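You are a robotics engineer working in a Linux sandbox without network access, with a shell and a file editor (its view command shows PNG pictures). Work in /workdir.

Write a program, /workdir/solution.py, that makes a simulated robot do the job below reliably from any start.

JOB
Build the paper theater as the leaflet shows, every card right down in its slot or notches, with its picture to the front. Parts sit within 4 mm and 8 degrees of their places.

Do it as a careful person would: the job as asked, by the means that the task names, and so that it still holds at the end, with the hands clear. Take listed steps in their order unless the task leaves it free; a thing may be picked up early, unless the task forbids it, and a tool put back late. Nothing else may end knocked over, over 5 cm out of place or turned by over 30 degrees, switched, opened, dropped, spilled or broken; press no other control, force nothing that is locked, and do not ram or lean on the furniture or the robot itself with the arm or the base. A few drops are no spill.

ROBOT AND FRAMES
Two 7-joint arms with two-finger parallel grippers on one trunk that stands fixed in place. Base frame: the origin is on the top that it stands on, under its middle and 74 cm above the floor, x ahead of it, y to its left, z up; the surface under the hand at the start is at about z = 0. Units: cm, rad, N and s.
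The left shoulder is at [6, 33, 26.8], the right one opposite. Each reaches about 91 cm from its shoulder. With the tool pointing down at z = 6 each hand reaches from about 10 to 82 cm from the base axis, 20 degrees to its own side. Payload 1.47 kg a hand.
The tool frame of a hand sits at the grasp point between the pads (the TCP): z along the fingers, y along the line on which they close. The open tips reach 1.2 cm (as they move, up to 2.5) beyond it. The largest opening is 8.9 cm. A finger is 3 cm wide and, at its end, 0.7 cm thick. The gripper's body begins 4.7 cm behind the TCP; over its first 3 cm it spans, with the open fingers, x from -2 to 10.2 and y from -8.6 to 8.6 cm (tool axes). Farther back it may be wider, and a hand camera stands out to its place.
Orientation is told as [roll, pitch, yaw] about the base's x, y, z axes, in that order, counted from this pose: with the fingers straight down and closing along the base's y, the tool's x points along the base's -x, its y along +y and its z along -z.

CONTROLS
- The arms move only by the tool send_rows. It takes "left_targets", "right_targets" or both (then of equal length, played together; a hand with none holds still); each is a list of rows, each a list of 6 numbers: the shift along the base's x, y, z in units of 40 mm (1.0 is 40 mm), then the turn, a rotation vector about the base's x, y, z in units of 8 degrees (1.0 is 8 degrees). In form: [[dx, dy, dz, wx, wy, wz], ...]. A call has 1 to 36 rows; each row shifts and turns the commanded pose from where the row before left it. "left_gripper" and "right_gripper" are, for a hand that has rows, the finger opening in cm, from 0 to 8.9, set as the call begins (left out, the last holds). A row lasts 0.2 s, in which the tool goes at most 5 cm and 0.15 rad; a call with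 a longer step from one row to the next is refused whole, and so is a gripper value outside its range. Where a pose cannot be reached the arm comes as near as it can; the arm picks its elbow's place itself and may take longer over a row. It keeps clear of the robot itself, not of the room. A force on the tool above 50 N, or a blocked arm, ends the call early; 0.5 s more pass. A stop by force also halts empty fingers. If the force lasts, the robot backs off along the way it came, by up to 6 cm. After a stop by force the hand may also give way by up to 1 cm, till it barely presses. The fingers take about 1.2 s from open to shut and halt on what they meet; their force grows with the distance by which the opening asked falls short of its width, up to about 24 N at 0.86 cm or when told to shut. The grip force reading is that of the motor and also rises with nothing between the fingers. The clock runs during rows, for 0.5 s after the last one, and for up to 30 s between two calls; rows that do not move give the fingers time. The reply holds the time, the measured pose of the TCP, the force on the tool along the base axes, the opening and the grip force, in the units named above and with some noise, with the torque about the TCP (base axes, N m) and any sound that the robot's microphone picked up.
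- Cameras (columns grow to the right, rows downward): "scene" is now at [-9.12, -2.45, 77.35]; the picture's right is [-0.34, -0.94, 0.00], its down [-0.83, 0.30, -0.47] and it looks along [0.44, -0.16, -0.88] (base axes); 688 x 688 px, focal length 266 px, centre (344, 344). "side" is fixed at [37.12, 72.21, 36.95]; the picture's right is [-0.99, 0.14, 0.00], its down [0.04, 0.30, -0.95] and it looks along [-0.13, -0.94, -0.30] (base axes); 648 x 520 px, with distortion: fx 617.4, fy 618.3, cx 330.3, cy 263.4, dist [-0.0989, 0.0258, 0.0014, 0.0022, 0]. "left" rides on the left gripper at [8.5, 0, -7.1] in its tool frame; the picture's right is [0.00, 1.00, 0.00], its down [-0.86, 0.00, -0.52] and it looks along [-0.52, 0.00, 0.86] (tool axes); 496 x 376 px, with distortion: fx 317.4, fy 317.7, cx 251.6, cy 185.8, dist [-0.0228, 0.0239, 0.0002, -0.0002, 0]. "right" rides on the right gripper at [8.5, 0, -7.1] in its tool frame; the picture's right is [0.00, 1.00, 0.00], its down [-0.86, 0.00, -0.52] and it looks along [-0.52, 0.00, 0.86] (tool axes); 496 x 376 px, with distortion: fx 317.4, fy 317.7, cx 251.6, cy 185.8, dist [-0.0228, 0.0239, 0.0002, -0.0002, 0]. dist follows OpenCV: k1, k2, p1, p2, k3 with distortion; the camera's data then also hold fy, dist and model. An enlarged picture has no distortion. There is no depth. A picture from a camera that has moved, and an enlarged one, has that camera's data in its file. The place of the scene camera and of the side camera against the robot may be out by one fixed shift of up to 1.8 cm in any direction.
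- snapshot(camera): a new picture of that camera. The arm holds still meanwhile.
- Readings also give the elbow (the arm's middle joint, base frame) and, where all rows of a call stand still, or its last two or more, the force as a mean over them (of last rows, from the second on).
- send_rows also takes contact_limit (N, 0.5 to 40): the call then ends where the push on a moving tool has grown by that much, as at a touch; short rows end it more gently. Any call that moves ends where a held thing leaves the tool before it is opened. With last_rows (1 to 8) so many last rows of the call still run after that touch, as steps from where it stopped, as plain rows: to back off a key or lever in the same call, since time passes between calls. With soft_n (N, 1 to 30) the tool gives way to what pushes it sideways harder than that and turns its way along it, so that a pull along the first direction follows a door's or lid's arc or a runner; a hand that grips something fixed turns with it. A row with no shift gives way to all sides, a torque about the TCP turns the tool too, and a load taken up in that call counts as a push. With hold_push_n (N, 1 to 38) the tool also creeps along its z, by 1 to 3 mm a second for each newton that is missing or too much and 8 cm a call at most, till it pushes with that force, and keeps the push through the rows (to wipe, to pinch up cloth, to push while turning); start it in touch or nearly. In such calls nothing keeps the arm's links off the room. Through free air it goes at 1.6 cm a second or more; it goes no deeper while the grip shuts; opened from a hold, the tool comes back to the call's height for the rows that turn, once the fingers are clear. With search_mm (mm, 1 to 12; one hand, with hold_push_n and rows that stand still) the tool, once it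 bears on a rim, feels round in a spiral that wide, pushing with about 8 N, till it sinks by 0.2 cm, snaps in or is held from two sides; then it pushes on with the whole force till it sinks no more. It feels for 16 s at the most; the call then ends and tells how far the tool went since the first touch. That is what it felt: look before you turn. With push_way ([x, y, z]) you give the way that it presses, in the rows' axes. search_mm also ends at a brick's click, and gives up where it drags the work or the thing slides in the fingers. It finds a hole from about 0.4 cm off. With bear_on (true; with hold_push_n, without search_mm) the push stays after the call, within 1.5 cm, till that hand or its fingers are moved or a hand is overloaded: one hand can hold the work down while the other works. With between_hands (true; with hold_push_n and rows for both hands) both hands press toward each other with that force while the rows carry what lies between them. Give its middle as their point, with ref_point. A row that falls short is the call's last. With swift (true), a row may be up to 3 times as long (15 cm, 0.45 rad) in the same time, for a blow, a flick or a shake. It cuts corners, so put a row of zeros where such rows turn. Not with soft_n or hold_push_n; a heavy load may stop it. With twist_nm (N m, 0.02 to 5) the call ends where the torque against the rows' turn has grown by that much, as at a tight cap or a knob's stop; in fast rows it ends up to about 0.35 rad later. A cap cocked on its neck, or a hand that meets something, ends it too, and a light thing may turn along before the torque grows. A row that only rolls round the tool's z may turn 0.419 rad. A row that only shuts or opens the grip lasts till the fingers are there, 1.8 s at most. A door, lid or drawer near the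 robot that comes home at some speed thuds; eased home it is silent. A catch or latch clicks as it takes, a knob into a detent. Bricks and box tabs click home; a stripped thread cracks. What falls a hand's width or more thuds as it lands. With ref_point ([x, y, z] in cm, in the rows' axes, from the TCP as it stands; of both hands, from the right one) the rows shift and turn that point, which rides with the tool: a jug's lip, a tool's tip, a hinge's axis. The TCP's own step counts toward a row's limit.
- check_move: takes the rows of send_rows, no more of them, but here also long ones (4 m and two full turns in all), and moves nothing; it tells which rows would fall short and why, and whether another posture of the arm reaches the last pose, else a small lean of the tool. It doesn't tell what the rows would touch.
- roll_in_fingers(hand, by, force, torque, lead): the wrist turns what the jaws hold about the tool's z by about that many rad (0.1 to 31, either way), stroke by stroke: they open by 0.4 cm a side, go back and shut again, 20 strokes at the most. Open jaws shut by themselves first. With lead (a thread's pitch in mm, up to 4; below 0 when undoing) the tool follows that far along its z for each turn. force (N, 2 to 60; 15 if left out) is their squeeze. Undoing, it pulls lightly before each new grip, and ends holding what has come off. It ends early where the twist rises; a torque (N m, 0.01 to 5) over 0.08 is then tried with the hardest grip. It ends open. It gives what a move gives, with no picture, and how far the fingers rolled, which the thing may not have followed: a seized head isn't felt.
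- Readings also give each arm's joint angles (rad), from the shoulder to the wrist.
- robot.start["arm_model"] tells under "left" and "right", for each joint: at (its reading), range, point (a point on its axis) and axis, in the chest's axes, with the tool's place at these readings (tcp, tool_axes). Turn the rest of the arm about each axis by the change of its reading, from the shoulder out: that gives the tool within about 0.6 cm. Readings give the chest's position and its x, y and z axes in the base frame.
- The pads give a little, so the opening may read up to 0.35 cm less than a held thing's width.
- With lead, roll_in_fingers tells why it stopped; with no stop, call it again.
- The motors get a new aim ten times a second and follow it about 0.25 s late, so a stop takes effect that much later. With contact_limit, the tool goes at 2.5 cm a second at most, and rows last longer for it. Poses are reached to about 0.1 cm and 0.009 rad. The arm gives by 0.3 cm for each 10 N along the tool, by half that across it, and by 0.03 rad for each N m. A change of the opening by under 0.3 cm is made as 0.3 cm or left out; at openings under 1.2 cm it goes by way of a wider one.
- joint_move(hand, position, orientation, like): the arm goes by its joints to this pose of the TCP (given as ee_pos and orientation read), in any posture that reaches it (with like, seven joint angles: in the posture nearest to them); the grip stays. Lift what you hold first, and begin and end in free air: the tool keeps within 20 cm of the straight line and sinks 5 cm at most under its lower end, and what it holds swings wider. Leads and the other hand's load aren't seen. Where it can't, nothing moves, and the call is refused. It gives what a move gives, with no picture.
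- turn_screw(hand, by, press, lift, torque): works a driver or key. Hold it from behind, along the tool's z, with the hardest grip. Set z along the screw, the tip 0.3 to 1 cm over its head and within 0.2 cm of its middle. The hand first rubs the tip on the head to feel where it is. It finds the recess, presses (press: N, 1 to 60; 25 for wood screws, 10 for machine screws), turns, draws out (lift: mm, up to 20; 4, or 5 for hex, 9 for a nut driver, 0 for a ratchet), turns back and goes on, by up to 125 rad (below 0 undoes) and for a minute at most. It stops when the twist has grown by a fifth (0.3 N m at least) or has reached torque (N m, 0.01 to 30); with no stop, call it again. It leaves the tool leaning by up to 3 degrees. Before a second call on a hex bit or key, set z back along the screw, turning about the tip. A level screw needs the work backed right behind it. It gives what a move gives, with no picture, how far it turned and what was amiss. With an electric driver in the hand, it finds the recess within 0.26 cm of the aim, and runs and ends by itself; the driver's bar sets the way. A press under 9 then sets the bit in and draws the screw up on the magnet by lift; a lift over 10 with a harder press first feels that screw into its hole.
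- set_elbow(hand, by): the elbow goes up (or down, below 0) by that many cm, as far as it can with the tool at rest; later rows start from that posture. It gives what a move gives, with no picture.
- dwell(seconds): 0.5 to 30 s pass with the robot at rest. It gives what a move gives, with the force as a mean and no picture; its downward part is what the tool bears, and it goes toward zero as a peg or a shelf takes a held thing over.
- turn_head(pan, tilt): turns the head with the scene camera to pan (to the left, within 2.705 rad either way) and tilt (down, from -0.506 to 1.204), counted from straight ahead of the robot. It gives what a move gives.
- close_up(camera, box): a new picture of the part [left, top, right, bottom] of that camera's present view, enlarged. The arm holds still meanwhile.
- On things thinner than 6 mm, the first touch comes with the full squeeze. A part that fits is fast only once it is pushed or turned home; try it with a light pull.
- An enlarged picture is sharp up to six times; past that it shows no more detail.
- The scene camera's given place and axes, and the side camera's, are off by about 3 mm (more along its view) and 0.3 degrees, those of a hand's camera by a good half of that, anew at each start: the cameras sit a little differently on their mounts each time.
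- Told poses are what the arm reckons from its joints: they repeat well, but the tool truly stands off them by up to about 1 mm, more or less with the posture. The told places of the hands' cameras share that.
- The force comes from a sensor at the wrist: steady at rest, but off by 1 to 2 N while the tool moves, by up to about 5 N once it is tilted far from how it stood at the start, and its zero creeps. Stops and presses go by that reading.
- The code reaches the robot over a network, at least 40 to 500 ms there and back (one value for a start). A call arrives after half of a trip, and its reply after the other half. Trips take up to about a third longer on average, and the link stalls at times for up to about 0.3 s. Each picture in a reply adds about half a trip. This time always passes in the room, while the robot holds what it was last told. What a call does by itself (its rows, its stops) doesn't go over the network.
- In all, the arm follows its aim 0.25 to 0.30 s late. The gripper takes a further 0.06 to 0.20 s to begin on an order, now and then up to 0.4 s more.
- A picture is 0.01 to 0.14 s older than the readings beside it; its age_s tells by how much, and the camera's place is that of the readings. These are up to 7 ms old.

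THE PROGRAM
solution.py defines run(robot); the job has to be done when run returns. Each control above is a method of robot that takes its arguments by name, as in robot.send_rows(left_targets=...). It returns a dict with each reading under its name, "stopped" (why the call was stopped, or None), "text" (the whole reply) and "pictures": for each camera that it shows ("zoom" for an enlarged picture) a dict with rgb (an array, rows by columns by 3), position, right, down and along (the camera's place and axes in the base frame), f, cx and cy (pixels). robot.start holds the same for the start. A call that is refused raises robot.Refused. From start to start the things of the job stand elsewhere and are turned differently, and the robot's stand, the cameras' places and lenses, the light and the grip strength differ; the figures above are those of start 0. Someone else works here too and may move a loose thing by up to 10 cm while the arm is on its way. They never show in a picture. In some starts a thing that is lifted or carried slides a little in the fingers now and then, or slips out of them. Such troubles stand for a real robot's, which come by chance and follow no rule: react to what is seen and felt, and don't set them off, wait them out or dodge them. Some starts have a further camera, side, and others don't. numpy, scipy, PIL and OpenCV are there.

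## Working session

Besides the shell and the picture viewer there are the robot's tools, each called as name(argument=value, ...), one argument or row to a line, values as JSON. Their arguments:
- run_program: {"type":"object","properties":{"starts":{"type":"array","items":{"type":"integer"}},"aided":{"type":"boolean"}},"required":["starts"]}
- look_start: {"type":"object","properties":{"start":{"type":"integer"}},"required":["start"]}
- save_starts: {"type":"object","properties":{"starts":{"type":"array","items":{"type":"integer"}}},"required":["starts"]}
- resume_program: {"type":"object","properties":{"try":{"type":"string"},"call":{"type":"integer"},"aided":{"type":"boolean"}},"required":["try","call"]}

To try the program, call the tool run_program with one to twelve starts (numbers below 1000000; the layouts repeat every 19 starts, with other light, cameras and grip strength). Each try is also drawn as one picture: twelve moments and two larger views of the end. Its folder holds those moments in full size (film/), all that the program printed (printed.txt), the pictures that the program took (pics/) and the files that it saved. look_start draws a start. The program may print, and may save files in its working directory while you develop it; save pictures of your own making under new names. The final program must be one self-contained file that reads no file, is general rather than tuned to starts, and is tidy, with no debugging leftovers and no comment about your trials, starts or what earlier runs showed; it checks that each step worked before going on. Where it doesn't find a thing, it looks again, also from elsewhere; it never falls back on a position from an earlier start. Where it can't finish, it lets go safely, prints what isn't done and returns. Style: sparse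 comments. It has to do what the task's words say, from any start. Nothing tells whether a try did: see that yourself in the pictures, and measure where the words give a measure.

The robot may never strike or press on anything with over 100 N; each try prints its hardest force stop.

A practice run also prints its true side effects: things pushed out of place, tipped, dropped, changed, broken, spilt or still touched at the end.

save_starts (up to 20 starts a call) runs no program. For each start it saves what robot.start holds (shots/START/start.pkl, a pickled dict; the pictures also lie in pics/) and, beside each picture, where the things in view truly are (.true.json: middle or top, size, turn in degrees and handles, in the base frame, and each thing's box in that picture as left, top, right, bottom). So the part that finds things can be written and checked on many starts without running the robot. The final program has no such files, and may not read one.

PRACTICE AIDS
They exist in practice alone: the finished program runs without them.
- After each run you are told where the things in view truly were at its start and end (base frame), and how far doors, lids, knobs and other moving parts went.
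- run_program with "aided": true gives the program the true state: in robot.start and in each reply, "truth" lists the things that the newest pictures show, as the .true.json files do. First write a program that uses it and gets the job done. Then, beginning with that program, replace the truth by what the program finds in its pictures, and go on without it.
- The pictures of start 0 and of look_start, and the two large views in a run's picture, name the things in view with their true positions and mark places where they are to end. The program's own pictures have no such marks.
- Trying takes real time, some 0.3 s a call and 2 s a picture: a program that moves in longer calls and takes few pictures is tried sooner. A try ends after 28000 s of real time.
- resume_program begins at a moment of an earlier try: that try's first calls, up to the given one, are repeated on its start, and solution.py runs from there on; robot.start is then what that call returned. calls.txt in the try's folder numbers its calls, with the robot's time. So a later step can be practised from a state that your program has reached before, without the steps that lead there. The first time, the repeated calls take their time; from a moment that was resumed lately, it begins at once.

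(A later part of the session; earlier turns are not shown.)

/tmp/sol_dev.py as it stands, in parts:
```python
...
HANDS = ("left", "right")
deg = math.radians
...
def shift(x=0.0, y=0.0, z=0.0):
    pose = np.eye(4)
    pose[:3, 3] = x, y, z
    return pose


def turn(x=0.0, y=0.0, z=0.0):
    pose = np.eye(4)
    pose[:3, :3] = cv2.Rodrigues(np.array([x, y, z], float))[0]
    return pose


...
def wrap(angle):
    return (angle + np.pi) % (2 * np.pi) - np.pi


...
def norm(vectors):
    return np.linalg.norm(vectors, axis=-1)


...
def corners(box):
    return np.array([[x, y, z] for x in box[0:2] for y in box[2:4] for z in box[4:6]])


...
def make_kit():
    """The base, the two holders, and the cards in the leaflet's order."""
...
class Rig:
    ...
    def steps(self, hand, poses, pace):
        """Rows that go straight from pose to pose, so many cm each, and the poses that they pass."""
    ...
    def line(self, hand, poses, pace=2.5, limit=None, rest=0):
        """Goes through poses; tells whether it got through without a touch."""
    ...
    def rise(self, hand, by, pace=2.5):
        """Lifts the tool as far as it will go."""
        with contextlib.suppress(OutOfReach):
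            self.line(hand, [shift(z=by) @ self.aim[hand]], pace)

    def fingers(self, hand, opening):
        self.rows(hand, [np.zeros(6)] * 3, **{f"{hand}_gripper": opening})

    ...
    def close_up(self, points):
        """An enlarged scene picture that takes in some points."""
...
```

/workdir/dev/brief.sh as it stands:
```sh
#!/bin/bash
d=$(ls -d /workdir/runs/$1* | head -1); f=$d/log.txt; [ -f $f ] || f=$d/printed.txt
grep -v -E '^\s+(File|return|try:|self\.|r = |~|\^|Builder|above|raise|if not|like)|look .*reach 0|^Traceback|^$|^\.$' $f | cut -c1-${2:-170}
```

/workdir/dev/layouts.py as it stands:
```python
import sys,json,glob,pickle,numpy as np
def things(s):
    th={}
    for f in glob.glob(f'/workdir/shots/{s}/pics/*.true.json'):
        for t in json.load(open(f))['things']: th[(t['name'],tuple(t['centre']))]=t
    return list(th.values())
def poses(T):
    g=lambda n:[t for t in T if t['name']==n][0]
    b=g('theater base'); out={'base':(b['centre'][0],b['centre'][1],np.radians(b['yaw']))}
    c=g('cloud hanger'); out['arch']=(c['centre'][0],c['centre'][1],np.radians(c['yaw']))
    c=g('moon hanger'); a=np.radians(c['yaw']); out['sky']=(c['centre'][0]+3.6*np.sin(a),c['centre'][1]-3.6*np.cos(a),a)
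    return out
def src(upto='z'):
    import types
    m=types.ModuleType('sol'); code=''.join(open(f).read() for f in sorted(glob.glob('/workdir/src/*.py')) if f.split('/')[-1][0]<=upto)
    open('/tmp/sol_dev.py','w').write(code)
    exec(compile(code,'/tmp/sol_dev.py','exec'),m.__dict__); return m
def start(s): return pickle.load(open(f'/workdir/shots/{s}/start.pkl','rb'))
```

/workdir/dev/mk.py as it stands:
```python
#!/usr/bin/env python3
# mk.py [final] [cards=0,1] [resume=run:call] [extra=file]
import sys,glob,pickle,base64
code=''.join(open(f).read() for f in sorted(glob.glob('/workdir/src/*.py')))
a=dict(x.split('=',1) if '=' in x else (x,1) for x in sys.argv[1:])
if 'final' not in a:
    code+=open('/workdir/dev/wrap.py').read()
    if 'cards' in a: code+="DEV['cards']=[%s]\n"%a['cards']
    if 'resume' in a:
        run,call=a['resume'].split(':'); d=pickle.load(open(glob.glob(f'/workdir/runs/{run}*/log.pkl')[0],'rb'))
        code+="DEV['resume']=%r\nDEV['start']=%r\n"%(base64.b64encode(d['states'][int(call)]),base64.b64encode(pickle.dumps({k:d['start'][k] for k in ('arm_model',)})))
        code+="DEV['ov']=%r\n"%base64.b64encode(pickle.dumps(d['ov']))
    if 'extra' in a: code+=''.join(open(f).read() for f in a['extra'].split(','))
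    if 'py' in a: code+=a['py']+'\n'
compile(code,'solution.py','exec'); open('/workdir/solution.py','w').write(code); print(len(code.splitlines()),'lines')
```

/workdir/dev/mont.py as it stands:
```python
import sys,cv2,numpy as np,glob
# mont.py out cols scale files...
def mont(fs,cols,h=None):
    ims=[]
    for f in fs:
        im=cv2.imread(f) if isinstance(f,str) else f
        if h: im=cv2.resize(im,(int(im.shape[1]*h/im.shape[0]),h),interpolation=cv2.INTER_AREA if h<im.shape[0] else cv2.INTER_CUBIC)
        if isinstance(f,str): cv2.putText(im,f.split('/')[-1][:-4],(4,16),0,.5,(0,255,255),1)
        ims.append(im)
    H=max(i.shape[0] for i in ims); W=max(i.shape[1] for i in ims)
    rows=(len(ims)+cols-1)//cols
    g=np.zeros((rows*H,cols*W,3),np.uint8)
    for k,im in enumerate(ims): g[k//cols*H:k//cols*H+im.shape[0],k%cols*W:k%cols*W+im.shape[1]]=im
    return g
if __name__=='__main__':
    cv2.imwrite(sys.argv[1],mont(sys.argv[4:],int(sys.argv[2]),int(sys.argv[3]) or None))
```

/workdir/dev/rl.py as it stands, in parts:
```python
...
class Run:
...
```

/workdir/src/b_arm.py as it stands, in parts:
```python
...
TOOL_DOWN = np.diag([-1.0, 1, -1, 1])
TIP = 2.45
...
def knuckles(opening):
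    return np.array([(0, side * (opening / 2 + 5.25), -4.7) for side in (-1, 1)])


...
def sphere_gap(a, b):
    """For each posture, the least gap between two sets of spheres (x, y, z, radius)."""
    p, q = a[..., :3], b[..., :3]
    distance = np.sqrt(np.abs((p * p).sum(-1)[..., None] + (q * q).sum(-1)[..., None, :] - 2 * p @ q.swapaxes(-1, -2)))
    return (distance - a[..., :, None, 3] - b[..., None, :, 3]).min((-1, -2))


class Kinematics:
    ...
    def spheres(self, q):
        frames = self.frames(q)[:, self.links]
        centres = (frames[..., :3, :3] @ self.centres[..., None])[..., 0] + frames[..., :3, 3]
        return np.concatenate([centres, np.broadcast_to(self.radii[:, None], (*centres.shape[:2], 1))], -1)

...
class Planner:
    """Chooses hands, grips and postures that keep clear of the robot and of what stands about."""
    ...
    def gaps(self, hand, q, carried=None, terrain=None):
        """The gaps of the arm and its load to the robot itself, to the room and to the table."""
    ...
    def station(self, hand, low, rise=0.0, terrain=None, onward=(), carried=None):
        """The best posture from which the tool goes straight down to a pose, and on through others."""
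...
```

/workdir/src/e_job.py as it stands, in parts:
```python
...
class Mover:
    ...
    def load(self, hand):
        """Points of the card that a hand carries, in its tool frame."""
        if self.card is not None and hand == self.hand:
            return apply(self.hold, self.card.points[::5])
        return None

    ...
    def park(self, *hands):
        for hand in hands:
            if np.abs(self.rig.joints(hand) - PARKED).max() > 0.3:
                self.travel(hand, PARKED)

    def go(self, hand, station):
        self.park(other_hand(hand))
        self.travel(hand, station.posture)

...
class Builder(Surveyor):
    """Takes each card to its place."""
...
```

run_program(
  starts=[6,13,18],
  aided=true,
)

```text
start 6: the program ran to its end; ended at 846 s after 383 calls; force stops 1, the hardest at 50 N; side effects: none; picture: runs/026_start6/film.png
truly, at the start (base frame, cm): theater base middle [27.4, -11.0, 1.1], turned -1.0 degrees; night sky card middle [37.3, -32.5, 7.5], turned -90.0 degrees; hill card middle [38.4, 13.4, 4.3], turned -93.0 degrees; pine tree card middle [29.9, -37.7, 5.2], turned -90.0 degrees; cottage card middle [31.0, 9.8, 4.4], turned -93.0 degrees; hedgehog card middle [29.8, -28.2, 3.2], turned -90.0 degrees; toadstool card middle [31.5, 18.8, 3.6], turned -93.0 degrees; fence card middle [22.7, -32.5, 2.4], turned -90.0 degrees; stage arch middle [42.3, 13.2, 7.5], turned -93.0 degrees; notched rail middle [27.6, 14.0, 2.2], turned -93.0 degrees; notched rail middle [26.3, -32.5, 2.2], turned -90.0 degrees; moon hanger middle [33.5, -32.5, 4.0], turned -90.0 degrees; cloud hanger middle [34.8, 13.6, 3.3], turned -93.0 degrees; card holder middle [29.9, -32.5, 0.9], turned -90.0 degrees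; card holder middle [34.8, 13.6, 0.9], turned -93.0 degrees; leaflet middle [61.9, 2.4, 13.3], turned -81.0 degrees
truly, at the end (base frame, cm): theater base middle [27.4, -11.1, 1.1], turned -1.0 degrees; night sky card middle [27.6, -5.1, 7.7], turned -1.0 degrees; hill card middle [27.4, -7.5, 4.5], turned -1.0 degrees; pine tree card middle [22.8, -9.8, 5.3], turned -1.0 degrees; cottage card middle [30.8, -9.9, 4.6], turned -1.0 degrees; hedgehog card middle [29.8, -28.2, 3.2], turned -90.0 degrees; toadstool card middle [31.5, 18.8, 3.6], turned -93.0 degrees; fence card middle [22.7, -32.6, 2.4], turned -90.0 degrees; stage arch middle [42.3, 13.2, 7.5], turned -93.0 degrees; notched rail middle [27.6, 14.0, 2.2], turned -93.0 degrees; notched rail middle [26.3, -32.5, 2.2], turned -90.0 degrees; moon hanger middle [33.5, -32.5, 4.0], turned -90.0 degrees; cloud hanger middle [34.8, 13.6, 3.3], turned -93.0 degrees; dauber cap middle [24.3, 52.5, 1.0], turned 90.0 degrees
TRUTH bad=8: night 0.09 0.00 0.00 y0 t0 | hill -0.06 -0.00 0 END t846 calls 383 pics 75 cpu 96

start 13: the program ran to its end; ended at 774 s after 326 calls; force stops 1, the hardest at 52 N; side effects: none; picture: runs/026_start13/film.png
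truly, at the start (base frame, cm): theater base middle [21.0, 13.2, 1.1], turned -39.0 degrees; night sky card middle [28.7, -14.5, 7.5], turned -95.0 degrees; hill card middle [41.5, 40.0, 4.3], turned -105.0 degrees; pine tree card middle [20.9, -19.1, 5.2], turned -95.0 degrees; cottage card middle [33.6, 38.0, 4.4], turned -105.0 degrees; hedgehog card middle [21.7, -9.6, 3.2], turned -95.0 degrees; toadstool card middle [35.8, 46.7, 3.6], turned -105.0 degrees; fence card middle [14.1, -13.3, 2.4], turned -95.0 degrees; stage arch middle [45.3, 39.1, 7.5], turned -105.0 degrees; notched rail middle [31.1, 42.8, 2.2], turned -105.0 degrees; notched rail middle [17.7, -13.6, 2.2], turned -95.0 degrees; moon hanger middle [24.9, -14.2, 4.0], turned -95.0 degrees; cloud hanger middle [38.0, 40.9, 3.3], turned -105.0 degrees; leaflet middle [63.3, 2.5, 13.3], turned -90.0 degrees; mini mister middle [38.3, 58.5, 4.1], turned -90.0 degrees; card holder middle [38.0, 40.9, 0.9], turned -105.0 degrees
truly, at the end (base frame, cm): theater base middle [21.1, 13.2, 1.1], turned -39.0 degrees; night sky card middle [24.8, 17.9, 7.7], turned -39.0 degrees; hill card middle [23.4, 16.0, 4.5], turned -39.0 degrees; pine tree card middle [18.2, 17.0, 5.3], turned -39.0 degrees; cottage card middle [24.5, 11.9, 4.6], turned -39.0 degrees; hedgehog card middle [21.7, -9.6, 3.2], turned -95.0 degrees; toadstool card middle [35.8, 46.7, 3.6], turned -105.0 degrees; fence card middle [14.1, -13.3, 2.4], turned -95.0 degrees; stage arch middle [45.3, 39.0, 7.5], turned -105.0 degrees; notched rail middle [31.1, 42.8, 2.2], turned -105.0 degrees; notched rail middle [17.7, -13.6, 2.2], turned -95.0 degrees; moon hanger middle [24.9, -14.2, 4.0], turned -95.0 degrees; cloud hanger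 middle [38.0, 40.9, 3.3], turned -105.0 degrees; heart page middle [13.8, -60.3, 1.5], turned -88.0 degrees; flower page middle [22.8, -60.3, 1.5], turned -92.0 degrees; page rest middle [13.8, -60.3, 0.6], turned -90.0 degrees
TRUTH bad=8: night -0.08 -0.02 0.00 y-0 t0 | hill 0.03 0.02 END t774 calls 326 pics 71 cpu 72

start 18: the program ran to its end; ended at 764 s after 327 calls; force stops 0; side effects: none; picture: runs/026_start18/film.png
truly, at the start (base frame, cm): theater base middle [34.9, -7.3, 1.1], turned -4.0 degrees; night sky card middle [35.5, -33.4, 7.5], turned -81.0 degrees; hill card middle [30.3, 19.3, 4.3], turned -62.0 degrees; pine tree card middle [29.0, -39.8, 5.2], turned -81.0 degrees; cottage card middle [25.9, 12.4, 4.4], turned -62.0 degrees; hedgehog card middle [27.5, -30.4, 3.2], turned -81.0 degrees; toadstool card middle [21.6, 20.3, 3.6], turned -62.0 degrees; fence card middle [21.1, -35.8, 2.4], turned -81.0 degrees; stage arch middle [33.7, 21.2, 7.5], turned -62.0 degrees; notched rail middle [20.9, 14.2, 2.2], turned -62.0 degrees; notched rail middle [24.6, -35.2, 2.2], turned -81.0 degrees; moon hanger middle [31.7, -34.1, 4.0], turned -81.0 degrees; cloud hanger middle [27.2, 17.6, 3.3], turned -62.0 degrees; mini mister middle [38.3, 38.5, 4.1], turned -90.0 degrees; black dauber middle [45.3, 38.5, 3.9], turned -105.0 degrees; card holder middle [27.2, 17.6, 0.9], turned -62.0 degrees
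truly, at the end (base frame, cm): theater base middle [34.9, -7.3, 1.1], turned -4.0 degrees; night sky card middle [35.3, -1.4, 7.7], turned -4.0 degrees; hill card middle [35.2, -3.8, 4.5], turned -4.0 degrees; pine tree card middle [30.4, -5.8, 5.3], turned -4.0 degrees; cottage card middle [38.3, -6.4, 4.6], turned -4.0 degrees; hedgehog card middle [27.5, -30.4, 3.2], turned -81.0 degrees; toadstool card middle [21.6, 20.3, 3.6], turned -62.0 degrees; fence card middle [21.1, -35.8, 2.4], turned -81.0 degrees; stage arch middle [33.8, 21.2, 7.5], turned -62.0 degrees; notched rail middle [20.9, 14.2, 2.2], turned -62.0 degrees; notched rail middle [24.6, -35.2, 2.2], turned -81.0 degrees; moon hanger middle [31.7, -34.1, 4.0], turned -81.0 degrees; cloud hanger middle [27.2, 17.6, 3.3], turned -62.0 degrees; dauber cap middle [24.3, 52.5, 1.0], turned 90.0 degrees
TRUTH bad=8: night -0.03 -0.09 0.00 y0 t0 | hill 0.05 -0.09 END t763 calls 327 pics 74 cpu 75
```

```bash
cd /workdir; bash dev/brief.sh 026_start6 190 | sed -n '/== pine/,$p' | grep -v 'line ok'
```

```text
== pine tree #105 t191 right cost 1.6 lean 0 u -0.0
  HARNESS drop show 0.95
   SOUND #118 heard thud
   ! #120 show: Trouble the card has slipped out of the fingers
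>> recover pine tree #120 t222
  #131 verdict n3 r1.46 l0.53 c(6.1 -12.9 0.1) n[-0. -0.  1.] up[-0.44 -0.9  -0.  ] mid [  5.9 -13.4   0.1] T[5.8, -13.4, 0.2] y-26 t90
  no grasp
  slide right c12.3 n9 o2.5 lean 0 edge -5.12 to c(1.9 -14.4 0.1) n[-0. -0.  1.] up[-1.   -0.09 -0.  ]
    #136 line STOP z2.87 err [ 0.03  0.06 -1.62] [ 2.  1. -0.] F [-0.4, 0.3, 0.2] 1.51 6
   STOP #137 send_rows stopped in row 36 (right hand): the force on the tool passed its limit at 50 N (the readings are from after the stop); the commanded pose is now the measured one
    #137 wiped err [ 1.09  0.53 -0.03] [ 3. -1. 52.] F [0.0, 0.4, 0.7]
>> recover pine tree #139 t274
  #148 verdict n2 r1.48 l0.34 c(3.1 -13.6 0.1) n[0. 0. 1.] up[-0.97 -0.26  0.  ] mid [  2.6 -13.8   0.1] T[2.5, -13.7, 0.2] y-75 t90
  no grasp
  slide right c9.2 n7 o2.5 lean 25 edge -5.12 to c(-2.0 -15.5 0.1) n[0. 0. 1.] up[-1.  0.  0.]
    #157 line STOP z3.13 err [-0.61 -0.04 -1.44] [-2.  0.  2.] F [0.1, 0.4, 1.5] 2.52 6
    #158 wiped err [0.12 0.25 0.  ] [ 4. -4. -1.] F [2.8, 2.4, 8.6]
>> recover pine tree #160 t331
  #166 verdict n1 r1.22 l0.34 c(-1.7 -15.4 0.2) n[-0.  0.  1.] up[-1.   -0.07 -0.  ] mid [ -2.3 -15.4   0.2] T[-2.3, -15.4, 0.2] y-86 t90
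  #171 verdict n2 r1.31 l0.72 c(-1.6 -15.3 0.1) n[-0.  0. -1.] up[-1.   -0.06  0.  ] mid [ -2.2 -15.4   0.1] T[-2.3, -15.4, 0.2] y-86 t90
  grasp right c4.9 lean 0 tip(0.0 7.5) pitch 20 z[ 0.94  0.06 -0.34] -> theater base
  #180 shut False 1.92 [-0.2, 0.0, 0.1]
   ! #181 advance: Trouble the fingers did not close on the fallen card
>> recover pine tree #181 t378
   REFUSED #183 joint_move right [ 1.53 -1.44  0.15  2.11 -0.4   1.96 -1.3 ] it found no way there; nothing moved
    #185 swing posture off [-1.266  2.391 -3.101 -0.253  0.022  0.904  1.8  ]
  #190 verdict n1 r1.14 l0.26 c(-1.6 -15.4 0.2) n[ 0. -0. -1.] up[-1.   -0.07 -0.  ] mid [ -2.2 -15.4   0.2] T[-2.3, -15.4, 0.2] y-86 t90
  #195 verdict n2 r1.23 l0.61 c(-1.6 -15.3 0.1) n[ 0. -0.  1.] up[-1.   -0.07  0.  ] mid [ -2.1 -15.4   0.1] T[-2.3, -15.4, 0.2] y-86 t90
  grasp right c4.9 lean 0 tip(0.0 7.5) pitch -20 z[ 0.94  0.06 -0.34] -> theater base
  #204 shut False 1.85 [-0.2, -0.1, 0.1]
   ! #205 advance: Trouble the fingers did not close on the fallen card
>> recover pine tree #205 t440
    #207 swing posture off [ 0.655  0.358 -0.096 -0.031 -0.321  0.133  0.517]
  #212 verdict n1 r0.32 l0.02 c(-6.2 -13.3 0.1) n[-0.  0. -1.] up[-0.26  0.97  0.  ] mid [ -6.4 -12.7   0.2] T[-2.3, -15.4, 0.2] y-86 t90
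  #217 verdict n2 r1.04 l0.51 c(-1.6 -15.3 0.1) n[0. 0. 1.] up[-1.   -0.07  0.  ] mid [ -2.2 -15.4   0.1] T[-2.3, -15.4, 0.2] y-86 t90
  grasp left c10.3 lean -0 tip(0.0 7.5) pitch -20 z[ 0.94  0.07 -0.34] -> theater base
    #221 swing posture off [-0.519  0.047  0.075 -0.034  0.117  0.123 -0.386]
  #230 shut False 1.85 [-1.0, -1.3, -0.9]
   ! #231 advance: Trouble the fingers did not close on the fallen card
>> recover pine tree #231 t503
    #234 swing posture off [ 1.455  0.316 -0.412 -0.101 -0.038  0.314  1.159]
    #235 swing posture off [-1.869  0.783 -0.615  0.06   0.191 -0.227 -1.985]
  #240 verdict n1 r1.13 l0.25 c(-1.6 -15.3 0.6) n[-0.03 -0.08 -1.  ] up[-1.   -0.07  0.03] mid [ -2.2 -15.4   0.6] T[-2.3, -15.4, 0.2] y-86 t90
  #245 verdict n2 r1.08 l0.53 c(-1.6 -15.4 0.1) n[-0. -0. -1.] up[-1.   -0.07  0.  ] mid [ -2.2 -15.4   0.1] T[-2.3, -15.4, 0.2] y-86 t90
  grasp left c10.3 lean -0 tip(0.0 7.5) pitch 20 z[ 0.94  0.07 -0.34] -> theater base
  #257 shut False 1.87 [-0.5, -1.4, -0.7]
   ! #258 advance: Trouble the fingers did not close on the fallen card
>> recover pine tree #258 t572
    #261 swing posture off [ 0.331  0.934  0.33  -0.118 -0.133  0.494  0.862]
  #266 verdict n1 r1.13 l0.25 c(-1.6 -15.4 0.5) n[-0.03 -0.08 -1.  ] up[-1.   -0.07  0.04] mid [ -2.2 -15.4   0.6] T[-2.2, -15.4, 0.2] y-86 t90
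  #271 verdict n2 r1.12 l0.50 c(-1.6 -15.4 0.0) n[-0.01 -0.   -1.  ] up[-1.   -0.07  0.01] mid [ -2.2 -15.5   0. ] T[-2.2, -15.4, 0.2] y-86 t90
  grasp right c14.9 lean 0 tip(0.0 7.5) pitch 20 z[ 0.93  0.06 -0.36] -> theater base
  slide right c8.0 n4 o2.5 lean 25 edge -5.12 to c(-2.0 -18.5 0.0) n[-0.01 -0.   -1.  ] up[-1.    0.    0.01]
    #276 line STOP z3.15 err [ 0.67 -0.04 -1.57] [ 0.  1. -1.] F [-0.4, 0.1, 1.4] 2.47 6
    #277 wiped err [-0.18  0.31 -0.02] [ 9.  3. -2.] F [1.0, 2.3, 14.6]
>> recover pine tree #279 t627
  #284 verdict n1 r1.21 l0.09 c(-1.9 -17.8 0.2) n[ 0. -0. -1.] up[-1.   -0.03 -0.  ] mid [ -2.5 -17.8   0.2] T[-2.5, -17.7, 0.2] y-89 t90
  #289 verdict n2 r1.31 l0.54 c(-1.8 -17.7 0.1) n[-0.  0. -1.] up[-1.   -0.03  0.  ] mid [ -2.4 -17.7   0.1] T[-2.5, -17.7, 0.2] y-89 t90
  grasp right c7.2 lean 0 tip(-0.9 7.6) pitch -0 z[ 1.    0.03 -0.  ] -> theater base
  #297 shut True 0.29 [-0.4, 0.2, -0.1]
    picture False front toward camera True
    picture False front toward camera False
  #304 show q1.00 d [0.069 0.074] -0.00° raw [0.07 0.07]
  fed -0.05
  press with right yaw 180 cost 0.0
    #318 line STOP z12.37 err [ 0.05 -0.04 -0.52] [-0. -4. -5.] F [-0.3, 0.2, 1.0] 0.0 4
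  pressed -0.08
== cottage #320 t719 left cost 3.2 lean -0 u 0.0
  HARNESS drop lift 0.90
   SOUND #332 heard thud
   ! #334 advance: Trouble the card has slipped out of the fingers
>> recover cottage #334 t748
  #345 verdict n3 r0.94 l0.33 c(30.6 9.9 4.1) n[ 1.   -0.06  0.04] up[-0.04  0.01  1.  ] mid [30.6  9.9  4.4] T[30.8, 9.9, 4.4] y-93 t4
  #352 verdict n5 r0.86 l0.32 c(30.6 9.9 4.1) n[ 1.   -0.06  0.04] up[-0.04  0.01  1.  ] mid [30.6  9.9  4.4] T[30.8, 9.9, 4.4] y-93 t4
  berth holder of the stage arch (4.07 -3.60 0.00°) True
== cottage #352 t776 left cost 3.2 lean -0 u 0.0
  #359 shut True 0.29 [-0.3, 0.0, -0.1]
  #364 show q1.00 d [-0.059 -0.025] -0.52° raw [-0.06 -0.02]
  fed 0.06
  press with left yaw -90 cost 0.0
    #378 line STOP z10.79 err [-0.05  0.02 -0.54] [-2.  0. -2.] F [-0.5, 0.0, 0.6] 0.0 4
  pressed -0.06
TRUTH bad=8: night 0.09 0.00 0.00 y0 t0 | hill -0.06 -0.00 0.05 y0 t0 | pine -0.02 0.02 -0.05 y0 t1 | cottage -0.02 0.06 0.05 y0 t0 | BAD hedgehog 3.90 -15.85 -0.20 y-89 t0 | BAD toadstool -
END t846 calls 383 pics 75 cpu 96
```

```bash
cd /workdir && bash dev/brief.sh 026_start13 170 | sed -n '/== pine/,$p' | grep -v 'line ok'
```

```text
== pine tree #132 t285 left cost 11.1 lean 0 u -0.0
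  HARNESS drop show 0.95
   SOUND #146 heard thud
   ! #148 show: Trouble the card has slipped out of the fingers
>> recover pine tree #148 t325
  #160 verdict n3 r1.13 l0.43 c(9.5 5.2 0.2) n[-0.01  0.02  1.  ] up[-0.91 -0.42 -0.  ] mid [8.9 4.9 0.2] T[8.9, 4.9, 0.2] y114 t90
  no grasp
  slide right c11.7 n11 o2.5 lean 0 edge -5.03 to c(2.5 12.9 0.2) n[0.   0.03 1.  ] up[-1.    0.09 -0.  ]
    #167 line STOP z2.81 err [ 0.03  0.01 -1.5 ] [ 2. -0. -2.] F [-0.1, -0.1, 0.3] 2.49 6
    #169 wiped err [ 0.25  0.21 -0.02] [-1. -5. -3.] F [3.4, -2.9, 11.6]
   SHORT #171 row 6 (row 6: the arm would meet the other arm; short by 1.0 cm and 0.0 rad)
>> recover pine tree #171 t389
   SHORT #172 row 1 (row 1: the arm would meet the other arm; short by 1.8 cm and 0.0 rad)
  #182 verdict n2 r1.30 l0.57 c(4.3 11.9 0.3) n[-0.04 -0.03 -1.  ] up[-0.99  0.1   0.04] mid [ 3.8 11.9  0.3] T[3.6, 11.9, 0.2] y85 t90
  no grasp
  slide left c11.3 n7 o2.5 lean 0 edge -5.03 to c(-1.9 15.8 0.3) n[-0.04 -0.04 -1.  ] up[-1.    0.    0.04]
    #187 line STOP z2.84 err [ 0.01  0.05 -1.4 ] [ 2.  4. -4.] F [-0.4, -0.5, -0.3] 2.49 6
   STOP #188 send_rows stopped in row 17 (left hand): the force on the tool passed its limit at 52 N (the readings are from after the stop); the commanded pose is now the
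    #188 wiped err [ 1.39 -1.01  0.  ] [ -5.  -8. -65.] F [-0.2, -0.3, -0.5]
>> recover pine tree #190 t442
  #195 verdict n1 r0.27 l0.02 c(-8.4 15.0 0.2) n[-0.  0.  1.] up[ 0.95 -0.3   0.  ] mid [-7.8 14.8  0.2] T[0.0, 13.9, 0.2] y86 t90
  #200 verdict n2 r1.04 l0.56 c(0.7 13.9 0.2) n[-0. -0. -1.] up[-1.    0.08  0.  ] mid [ 0.1 13.9  0.2] T[0.0, 13.9, 0.2] y86 t90
  no grasp
  slide left c9.6 n3 o2.5 lean 25 edge -5.03 to c(-1.9 15.0 0.2) n[-0. -0. -1.] up[-1.  0.  0.]
    #208 line STOP z3.21 err [-0.7  -0.03 -1.48] [ 0. -4.  1.] F [-0.4, -0.1, 1.4] 2.52 6
    #209 wiped err [ 0.16 -0.19 -0.04] [-7. -3.  0.] F [3.0, -1.5, 10.0]
>> recover pine tree #211 t501
  #217 verdict n1 r0.34 l0.04 c(-7.1 10.2 0.2) n[-0.  0. -1.] up[0.39 0.92 0.  ] mid [-6.9 10.7  0.2] T[-2.3, 14.8, 0.2] y90 t90
  #222 verdict n2 r1.04 l0.57 c(-1.6 14.8 0.2) n[-0.  0.  1.] up[-1.    0.01 -0.  ] mid [-2.2 14.8  0.2] T[-2.3, 14.8, 0.2] y90 t90
  grasp left c5.0 lean -0 tip(0.0 7.5) pitch -0 z[ 1.   -0.01  0.  ] -> theater base
    #229 line STOP z0.17 err [-0.02 -0.02 -0.3 ] [2. 1. 2.] F [-0.5, 0.6, -1.0] 1.65 4
  #231 shut True 0.28 [0.2, 0.4, -1.4]
    picture False front toward camera True
    picture False front toward camera False
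  #238 show q1.00 d [ 0.07  -0.267] -0.00° raw [ 0.07 -0.27]
    #244 line STOP z1.91 err [0.   0.01 0.51] [-4.  2. -0.] F [-0.7, 0.3, -0.2] 0.28 8
    #246 line STOP z1.89 err [-0.02 -0.05  0.49] [-4.  2.  2.] F [-0.9, 0.4, 0.1] 0.28 8
  fed 0.49
  press with left yaw 90 cost 0.7
    #254 line STOP z12.39 err [-0.04 -0.07 -0.54] [-0.  1.  0.] F [-0.3, -0.3, -0.4] 0.0 4
  pressed -0.06
== cottage #256 t616 left cost 3.2 lean -0 u 0.0
  HARNESS drop lift 0.90
   SOUND #266 heard thud
   ! #268 advance: Trouble the card has slipped out of the fingers
>> recover cottage #268 t643
  #278 verdict n3 r0.93 l0.23 c(33.5 37.9 4.2) n[ 0.97 -0.23 -0.  ] up[0.   0.01 1.  ] mid [33.5 37.9  4.5] T[33.5, 37.9, 4.4] y-105 t1
  #285 verdict n5 r0.82 l0.17 c(33.7 37.9 4.3) n[ 0.97 -0.22  0.12] up[-0.11  0.05  0.99] mid [33.7 37.9  4.6] T[33.5, 37.9, 4.4] y-105 t1
  #295 verdict n8 r0.97 l0.20 c(33.6 37.9 4.2) n[ 0.97 -0.25  0.02] up[-0.01  0.01  1.  ] mid [33.6 37.9  4.4] T[33.5, 37.9, 4.4] y-105 t1
  berth holder of the stage arch (4.14 -3.60 0.00°) True
== cottage #295 t695 left cost 3.2 lean -0 u 0.0
  #302 shut True 0.28 [-0.2, -0.1, -0.4]
  #307 show q1.00 d [-0.006  0.001] 0.53° raw [-0.01  0.  ]
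  fed 0.01
  press with left yaw -90 cost 0.0
    #321 line STOP z10.85 err [-0.02  0.05 -0.6 ] [-0.  2.  3.] F [-0.6, 0.1, 0.0] 0.0 4
  pressed 0.00
TRUTH bad=8: night -0.08 -0.02 0.00 y-0 t0 | hill 0.03 0.02 0.05 y-0 t0 | pine -0.04 -0.07 -0.05 y-0 t1 | cottage 0.06 -0.07 0.05 y-0 t0 | BAD hedgehog 16.01 -16.15 -0.20
END t774 calls 326 pics 71 cpu 72
```

```bash
cd /workdir && cat dev/rl.py; python3 - <<'E'
import pickle,numpy as np
np.set_printoptions(precision=2,suppress=True,linewidth=200)
for run,rng,h in (('026_start6',list(range(135,139))+list(range(176,182)),'right'),('026_start13',range(186,190),'left')):
    d=pickle.load(open(f'runs/{run}/log.pkl','rb'))
    for n,name,k,r in d['log']:
        if n in rng:
            print(n,name,{a:(len(b) if 'targets' in a else b) for a,b in k.items() if a not in('like','position','orientation')},r.get(h+'_ee_pos'),r.get(h+'_orientation'),r.get(h+'_opening'),r.get(h+'_grasp_force'),r.get(h+'_ft_force'),r.get(h+'_joint angles'),r.get('stopped'), r.get('heard'))
            if r.get('stopped') and 'limit at' in r['stopped']: print(r['text'][:1500]); print(np.array(k[h+'_targets'])[[4,10,-3,-2,-1]])
E
```

```text
import sys,glob,pickle,cv2,numpy as np
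sys.path.insert(0,'/workdir/dev')
from layouts import *
from mont import mont
np.set_printoptions(precision=3,suppress=True,linewidth=220)
class Run:
    def __init__(s,run):
        s.dir=glob.glob(f'/workdir/runs/{run}*')[0]; d=pickle.load(open(s.dir+'/log.pkl','rb')); s.__dict__.update(d)
        files=sorted(f for f in glob.glob(s.dir+'/pics/*.png') if not f.split('/')[-1].startswith('000_'))
        s.pics={}; s.call={}; i=0; s.reading={}; last=s.start
        for n,name,k,r in s.log:
            if 'left_ee_pos' in r: last=r
            for c,p in r.get('pictures',{}).items():
                i+=1; s.pics[i]=dict(p,file=files[i-1],cam=c,n=n); s.reading[i]=last
    def pic(s,i):
        p=s.pics[i]; return dict(p,rgb=cv2.imread(p['file'])[:,:,::-1].copy())
    def at(s,n): return [i for i,p in s.pics.items() if p['n']==n][0]
    def fitview(s,S,f):
        v=S.View(s.pic(f[1])); v.pose=f[3]; v.clear=np.unpackbits(f[-1])[:v.clear.size].reshape(v.clear.shape); return v
135 send_rows {'contact_limit': 5, 'right_targets': 1} [5.18, -13.91, 4.75] [-0.002, 0.0, 0.073] 2.52 0.0 [-0.3, 0.3, 0.4] [2.396, -1.216, -1.241, 3.112, -1.229, 1.229, -0.848] None None
136 send_rows {'contact_limit': 6, 'right_targets': 18} [5.14, -13.86, 2.87] [-0.002, 0.001, 0.073] 1.51 0.0 [-0.4, 0.3, 0.2] [2.436, -1.147, -1.363, 3.108, -1.346, 1.154, -0.813] stopped in row 13 (right hand): the force on the tool changed by as much as was asked; the commanded pose now lies on the row's line, as far along as the tool got None
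137 send_rows {'hold_push_n': 12, 'push_way': [0, 0, -1], 'right_targets': 36} [1.67, -13.63, 2.84] [0.003, 0.002, -0.909] 2.47 0.1 [0.0, 0.4, 0.7] [2.595, -0.946, -1.276, 3.098, -1.251, 0.958, 0.314] stopped in row 36 (right hand): the force on the tool passed its limit at 50 N (the readings are from after the stop); the commanded pose is now the measured one None
t: 270.6
left_ee_pos: [15.23, 60.77, 43.32]
left_orientation: [0.003, 0.002, -1.887]
left_ft_force: [-0.2, 0.2, -0.2]
left_ft_torque: [-0.03, -0.03, -0.01]
left_opening: 0.0
left_grasp_force: 22.4
left_joint angles: [-1.203, -0.55, -0.031, 1.948, -0.014, 1.74, 0.023]
left_elbow: [1.99, 22.99, 54.51]
right_ee_pos: [1.67, -13.63, 2.84]
right_orientation: [0.003, 0.002, -0.909]
right_ft_force: [0.0, 0.4, 0.7]
right_ft_torque: [-0.03, 0.02, -0.02]
right_opening: 2.47
right_grasp_force: 0.1
right_joint angles: [2.595, -0.946, -1.276, 3.098, -1.251, 0.958, 0.314]
right_elbow: [28.09, -40.62, 45.19]
right joints allow a turn about the tool's z of: [2.967, -3.316]
chest position: [-0.01, 0.02, 26.8]
chest axes: [[1.0, 0.0, 0.0], [0.0, 1.0, 0.0], [0.0, 0.0, 1.0]]
head pan, tilt: [-0.002, 0.998]
stops so far: 1, the hardest at 50 N
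stopped in row 36 (right hand): the force on the tool passed its limit at 50 N (the readings are from after the stop); the commanded pose is now the measured one
[[-0.01  0.01  0.   -0.   -0.   -0.24]
 [-0.01  0.01  0.    0.    0.   -0.24]
 [-0.06 -0.01  0.    0.    0.   -0.2 ]
 [-0.06 -0.01  0.    0.    0.   -0.21]
 [-0.1  -0.03  0.   -0.    0.   -0.13]]
138 send_rows {'right_targets': 4} [1.67, -13.64, 4.81] [0.003, 0.002, -0.909] 2.47 0.1 [-0.1, 0.3, 0.0] [2.538, -1.038, -1.15, 3.103, -1.134, 1.054, 0.267] None None
176 send_rows {'contact_limit': 5, 'right_targets': 36} [-10.16, -15.91, 6.66] [-1.22, 0.002, 1.634] 1.92 0.0 [-0.2, 0.0, 0.1] [2.639, 0.49, 0.126, 2.231, -0.447, 1.628, -1.703] None None
177 send_rows {'contact_limit': 5, 'right_targets': 11} [-10.18, -15.85, 1.79] [-1.22, 0.002, 1.634] 1.92 0.1 [-0.2, -0.1, 0.1] [2.623, 0.634, 0.131, 2.19, -0.471, 1.541, -1.653] None None
178 send_rows {'contact_limit': 4, 'right_targets': 10} [-7.38, -15.66, 0.83] [-1.22, 0.002, 1.634] 1.92 0.1 [-0.3, -0.2, 0.1] [2.615, 0.62, 0.099, 2.272, -0.499, 1.468, -1.644] None None
179 send_rows {'right_gripper': 0, 'right_targets': 3} [-7.43, -15.66, 0.93] [-1.232, 0.0, 1.632] 0.77 27.4 [-1.4, 0.1, 3.2] [2.618, 0.628, 0.099, 2.264, -0.497, 1.482, -1.644] None None
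180 send_rows {'right_gripper': 1.9, 'right_targets': 3} [-7.4, -15.69, 0.84] [-1.223, 0.0, 1.632] 1.92 0.0 [-0.2, 0.0, 0.1] [2.615, 0.623, 0.099, 2.271, -0.497, 1.471, -1.642] None None
181 send_rows {'right_targets': 6} [-10.18, -15.91, 1.81] [-1.223, 0.0, 1.633] 1.92 0.1 [0.0, 0.0, -0.1] [2.628, 0.635, 0.127, 2.187, -0.469, 1.545, -1.651] None None
186 send_rows {'contact_limit': 5, 'left_targets': 1} [4.14, 10.9, 4.96] [-0.002, 0.004, -2.192] 2.49 0.1 [-0.2, -0.3, -0.4] [2.569, -1.007, -1.241, 3.009, -1.164, 1.058, -2.913] None None
187 send_rows {'contact_limit': 6, 'left_targets': 18} [4.15, 10.87, 2.84] [-0.002, 0.004, -2.192] 2.49 0.1 [-0.4, -0.5, -0.3] [2.628, -0.922, -1.363, 3.005, -1.264, 0.96, -2.871] stopped in row 13 (left hand): the force on the tool changed by as much as was asked; the commanded pose now lies on the row's line, as far along as the tool got None
188 send_rows {'hold_push_n': 12, 'push_way': [0, 0, -1], 'left_targets': 19} [-0.64, 13.75, 2.84] [0.01, 0.0, -2.161] 2.49 0.0 [-0.2, -0.3, -0.5] [2.728, -0.894, -1.258, 3.084, -1.227, 0.916, -2.637] stopped in row 17 (left hand): the force on the tool passed its limit at 52 N (the readings are from after the stop); the commanded pose is now the measured one None
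t: 437.7
left_ee_pos: [-0.64, 13.75, 2.84]
left_orientation: [0.01, 0.0, -2.161]
left_ft_force: [-0.2, -0.3, -0.5]
left_ft_torque: [0.04, -0.05, 0.03]
left_opening: 2.49
left_grasp_force: 0.0
left_joint angles: [2.728, -0.894, -1.258, 3.084, -1.227, 0.916, -2.637]
left_elbow: [28.0, 37.2, 46.4]
right_ee_pos: [15.22, -60.75, 43.31]
right_orientation: [0.002, -0.001, 1.892]
right_ft_force: [0.0, -0.1, -0.3]
right_ft_torque: [0.02, 0.0, 0.01]
right_opening: 2.44
right_grasp_force: 0.2
right_joint angles: [-1.204, -0.548, -0.028, 1.948, -0.017, 1.742, 0.019]
right_elbow: [2.0, -22.99, 54.5]
left joints allow a turn about the tool's z of: [0.524, -6.109]
chest position: [-0.0, 0.01, 26.8]
chest axes: [[1.0, 0.0, 0.0], [0.0, 1.0, 0.0], [0.0, 0.0, 1.0]]
head pan, tilt: [0.0, 0.998]
stops so far: 1, the hardest at 52 N
stopped in row 17 (left hand): the force on the tool passed its limit at 52 N (the readings are from after the stop); the commanded pose is now the measured one
[[-0.1   0.08  0.    0.   -0.    0.  ]
 [-0.12  0.08  0.    0.    0.    0.01]
 [-0.1   0.05  0.    0.    0.    0.16]
 [-0.1   0.04  0.    0.    0.    0.14]
 [ 0.    0.    0.    0.    0.    0.  ]]
189 send_rows {'left_targets': 4} [-0.64, 13.82, 4.8] [0.01, 0.0, -2.161] 2.49 0.0 [-0.1, -0.5, -0.6] [2.67, -0.991, -1.14, 3.089, -1.121, 1.018, -2.683] None None
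```

```bash
cd /workdir && cat dev/x_fric.py; cat dev/layouts.py | head -30; python3 - <<'E'
import sys; sys.path.insert(0,'dev')
from rl import *
import types,glob
S=types.ModuleType('S'); exec(''.join(open(f).read() for f in sorted(glob.glob('src/*.py'))),S.__dict__)
for run,h,q in (('026_start6','right',[2.595, -0.946, -1.276, 3.098, -1.251, 0.958, 0.314]),('026_start13','left',[2.728, -0.894, -1.258, 3.084, -1.227, 0.916, -2.637])):
    R=Run(run); base,hs,cards=S.make_kit(); P=S.Planner(R.start,base,cards); q=np.array([q])
    print(P.gaps(h,q,S.knuckles(2.5)), P.arms[h].high)
    sp=P.arms[h].spheres(q)[0]; L=P.arms[h].links
    for l in range(2,8): print(l, S.sphere_gap(sp[L==l],S.MAST_SPHERES).round(1), S.sphere_gap(sp[L==l],sp[L<=1]).round(1),S.sphere_gap(sp[L==l],sp[L==2]).round(1))
E
```

```text
def tr(b, name):
    b.rig.close_up(corners((0, 20, -22, 0, 0, 0)))
    t = [t for t in b.rig.state['truth'] if t['name'].startswith(name)][0]; return np.array(t['centre']), deg(t['yaw'])
def build(b):
    h = 'right'; rig = b.rig; b.park(*HANDS); c, yaw = tr(b, 'pine')
    def tool(c, yaw, ly=0, lx=0):
        up = np.array([-math.sin(yaw), math.cos(yaw), 0]); return shift(*(c - up * 0.3)[:2], 0.3) @ turn(z=yaw + (np.pi if math.sin(yaw) < 0 else 0)) @ turn(y=ly) @ turn(x=lx) @ TOOL_DOWN @ shift(z=-TIP)
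    b.go(h, b.planner.station(h, tool(c, yaw), 15))
    for k, (o, F, pace, ly, lx, rot) in enumerate([(2.5, 5, 0.7, 0, 0, 0), (0, 5, 0.7, 0, 0, 0), (2.5, 2, 0.7, 0, 0, 0), (2.5, 12, 0.7, 0, 0, 0), (2.5, 5, 0.2, 0, 0, 0), (2.5, 5, 2, 0, 0, 0), (2.5, 5, 0.7, 0.4, 0, 0), (0, 5, 0.7, 0, 0.4, 0),
            (0, 12, 0.7, 0, 0, 0), (0, 2, 0.7, 0, 0, 0), (1.2, 5, 0.7, 0, 0, 0), (0, 5, 0.7, 0, 0, 0.6), (2.5, 5, 0.7, 0, 0, -0.6), (2.5, 12, 0.7, 0, 0, 0.6)]):
        first = tool(c, yaw, ly, lx); rig.fingers(h, o)
        rig.line(h, [shift(z=8) @ first, shift(z=1.5) @ first], 1.5); rig.line(h, [shift(z=-1.5) @ first], 0.2, 3)
        goal = np.array([10.5, -7 if c[1] < -10.5 else -15, 0.2]); way = (goal - c) * (1, 1, 0); way *= 4 / norm(way) * (not rot)
        a = rig.aim[h]; end = shift(*way) @ shift(*a[:3, 3]) @ turn(z=rot) @ shift(*-a[:3, 3]) @ a
        rows, _ = rig.steps(h, [end], pace)
        rig.rows(h, [np.zeros(6)] * 4 + rows + [np.zeros(6)], hold_push_n=F, push_way=[0, 0, -1]); f = rig.state[h + '_ft_force']; z = rig.tool(h)[2, 3]; rig.aim[h] = rig.tool(h)
        rig.rise(h, 2, 0.5); rig.line(h, [shift(10, 0, 14) @ rig.aim[h]])
        c2, y2 = tr(b, 'pine'); print('o%.1f F%d pace %.1f ly %.1f lx %.1f' % (o, F, pace, ly, lx), 'way', np.round(way, 1), 'rot %.0f' % math.degrees(rot), 'got', np.round(c2 - c, 1), 'ratio %.2f' % ((c2 - c) @ way / 16), 'turn %.0f' % math.degrees(wrap(y2 - yaw)), f, 'z %.2f' % z); c, yaw = c2, y2
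Builder.build = build
import sys,json,glob,pickle,numpy as np
def things(s):
    th={}
    for f in glob.glob(f'/workdir/shots/{s}/pics/*.true.json'):
        for t in json.load(open(f))['things']: th[(t['name'],tuple(t['centre']))]=t
    return list(th.values())
def poses(T):
    g=lambda n:[t for t in T if t['name']==n][0]
    b=g('theater base'); out={'base':(b['centre'][0],b['centre'][1],np.radians(b['yaw']))}
    c=g('cloud hanger'); out['arch']=(c['centre'][0],c['centre'][1],np.radians(c['yaw']))
    c=g('moon hanger'); a=np.radians(c['yaw']); out['sky']=(c['centre'][0]+3.6*np.sin(a),c['centre'][1]-3.6*np.cos(a),a)
    return out
def src(upto='z'):
    import types
    m=types.ModuleType('sol'); code=''.join(open(f).read() for f in sorted(glob.glob('/workdir/src/*.py')) if f.split('/')[-1][0]<=upto)
    open('/tmp/sol_dev.py','w').write(code)
    exec(compile(code,'/tmp/sol_dev.py','exec'),m.__dict__); return m
def start(s): return pickle.load(open(f'/workdir/shots/{s}/start.pkl','rb'))
(array([1.813]), array([3.893]), array([0.075])) [3.054 2.059 3.054 3.159 3.054 3.107 3.054]
2 32.0 -3.1 -9.6
3 43.3 11.9 -4.4
4 28.1 7.9 4.4
5 13.7 6.6 7.1
6 7.6 3.9 10.9
7 1.8 8.9 17.4
(array([3.064]), array([3.944]), array([0.105])) [3.054 2.059 3.054 3.159 3.054 3.107 3.054]
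2 32.6 -3.1 -9.6
3 41.8 11.9 -4.4
4 25.7 8.2 4.5
5 11.7 7.0 7.4
6 7.2 4.4 11.3
7 4.9 4.6 16.8
```

```bash
cd /workdir && cat > dev/x_fric2.py <<'E'

def tr(b, name):
    b.rig.close_up(corners((0, 20, -22, 0, 0, 0)))
    t = [t for t in b.rig.state['truth'] if t['name'].startswith(name)][0]; return np.array(t['centre']), deg(t['yaw'])
def build(b):
    h = 'right'; rig = b.rig; b.park(*HANDS); c, yaw = tr(b, 'pine')
    def tool(c, yaw, ly=0):
        up = np.array([-math.sin(yaw), math.cos(yaw), 0]); return shift(*(c - up * 0.3)[:2], 0.3) @ turn(z=yaw + (np.pi if math.sin(yaw) < 0 else 0)) @ turn(y=ly) @ shift(-1.3 * np.sign(ly)) @ TOOL_DOWN @ shift(z=-TIP)
    b.go(h, b.planner.station(h, tool(c, yaw), 15))
    for k, (o, mode, F, pace, ly, rot) in enumerate([(2.5, 'p', 0.4, 0.6, 0, 0), (2.5, 'p', 0.4, 0.6, 0, 0), (2.5, 'p', 0.25, 0.6, 0, 0), (2.5, 'p', 0.55, 0.6, 0, 0), (2.5, 'p', 0.4, 0.6, 0.43, 0), (2.5, 'p', 0.4, 0.6, 0.43, 0),
            (2.5, 'p', 0.4, 0.6, 0, 0.7), (2.5, 'p', 0.4, 0.6, 0, -0.7), (0, 'p', 0.4, 0.6, 0, 0.7), (0, 'p', 0.4, 1.2, 0, 0), (2.5, 'f', 12, 0.6, 0, 0), (2.5, 'f', 12, 0.6, 0, 0), (2.5, 'f', 12, 0.6, 0, -0.7)]):
        first = tool(c, yaw, ly); rig.fingers(h, o)
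        rig.line(h, [shift(z=8) @ first, shift(z=1.5) @ first], 1.5); rig.line(h, [shift(z=-1.5) @ first], 0.2, 6)
        goal = np.array([9.5, -7 if c[1] < -12.5 else -18, 0.2]); way = (goal - c) * (1, 1, 0); way *= 6 / norm(way) * (not rot)
        a = rig.aim[h]; fs = []; z0 = rig.tool(h)[2, 3]
        if mode == 'p':
            a = shift(z=-F) @ a; rig.line(h, [a], 0.2); fs.append((rig.state[h + '_ft_force'], round(rig.tool(h)[2, 3] - z0, 2)))
        end = shift(*way) @ shift(*a[:3, 3]) @ turn(z=rot) @ shift(*-a[:3, 3]) @ a
        rows, _ = rig.steps(h, [end], pace)
        for part in np.array_split(np.array(rows), 3):
            rig.rows(h, list(part), **({} if mode == 'p' else dict(hold_push_n=F, push_way=[0, 0, -1]))); fs.append((rig.state[h + '_ft_force'], round(rig.tool(h)[2, 3] - z0, 2)))
        rig.aim[h] = rig.tool(h)
        rig.rise(h, 2, 0.5); rig.line(h, [shift(10, 0, 14) @ rig.aim[h]])
        c2, y2 = tr(b, 'pine'); print('o%.1f %s F%g pace %.1f ly %.1f' % (o, mode, F, pace, ly), 'way', np.round(way, 1), 'rot %.0f' % math.degrees(rot), 'got', np.round(c2 - c, 1), 'ratio %.2f' % ((c2 - c) @ way / 36), 'turn %.0f' % math.degrees(wrap(y2 - yaw)), fs); c, yaw = c2, y2
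Builder.build = build
E
python3 dev/mk.py resume=026_start6:120 extra=dev/x_fric2.py
```

```text
2465 lines
```

resume_program(
  try="026_start6",
  call=120,
  aided=true,
)

```text
start 6: the program ran to its end; ended at 341 s after 71 calls; force stops 1, the hardest at 50 N; side effects: none; picture: runs/027_start6/film.png
truly, at the start (base frame, cm): theater base middle [27.4, -11.0, 1.1], turned -1.0 degrees; night sky card middle [37.3, -32.5, 7.5], turned -90.0 degrees; hill card middle [38.4, 13.4, 4.3], turned -93.0 degrees; pine tree card middle [29.9, -37.7, 5.2], turned -90.0 degrees; cottage card middle [31.0, 9.8, 4.4], turned -93.0 degrees; hedgehog card middle [29.8, -28.2, 3.2], turned -90.0 degrees; toadstool card middle [31.5, 18.8, 3.6], turned -93.0 degrees; fence card middle [22.7, -32.5, 2.4], turned -90.0 degrees; stage arch middle [42.3, 13.2, 7.5], turned -93.0 degrees; notched rail middle [27.6, 14.0, 2.2], turned -93.0 degrees; notched rail middle [26.3, -32.5, 2.2], turned -90.0 degrees; moon hanger middle [33.5, -32.5, 4.0], turned -90.0 degrees; cloud hanger middle [34.8, 13.6, 3.3], turned -93.0 degrees; card holder middle [29.9, -32.5, 0.9], turned -90.0 degrees; card holder middle [34.8, 13.6, 0.9], turned -93.0 degrees; leaflet middle [61.9, 2.4, 13.3], turned -81.0 degrees
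truly, at the end (base frame, cm): theater base middle [27.4, -11.0, 1.1], turned -1.0 degrees; night sky card middle [27.6, -5.1, 7.7], turned -1.0 degrees; hill card middle [27.4, -7.5, 4.5], turned -1.0 degrees; pine tree card middle [9.8, -16.1, 0.2], turned -25.0 degrees; cottage card middle [31.0, 9.8, 4.4], turned -93.0 degrees; hedgehog card middle [29.8, -28.2, 3.2], turned -90.0 degrees; toadstool card middle [31.5, 18.8, 3.6], turned -93.0 degrees; fence card middle [22.7, -32.6, 2.4], turned -90.0 degrees; stage arch middle [42.3, 13.2, 7.5], turned -93.0 degrees; notched rail middle [27.6, 14.0, 2.2], turned -93.0 degrees; notched rail middle [26.3, -32.5, 2.2], turned -90.0 degrees; moon hanger middle [33.5, -32.5, 4.0], turned -90.0 degrees; cloud hanger middle [34.8, 13.6, 3.3], turned -93.0 degrees; dauber cap middle [24.3, 52.5, 1.0], turned 90.0 degrees
Not finished, because the right arm fell short. Not in place TRUTH bad=10: night 0.10 -0.10 0.00 y-0 t0 | hill -0.06 -0.1 END t341 calls 71 pics 8 cpu 1
```

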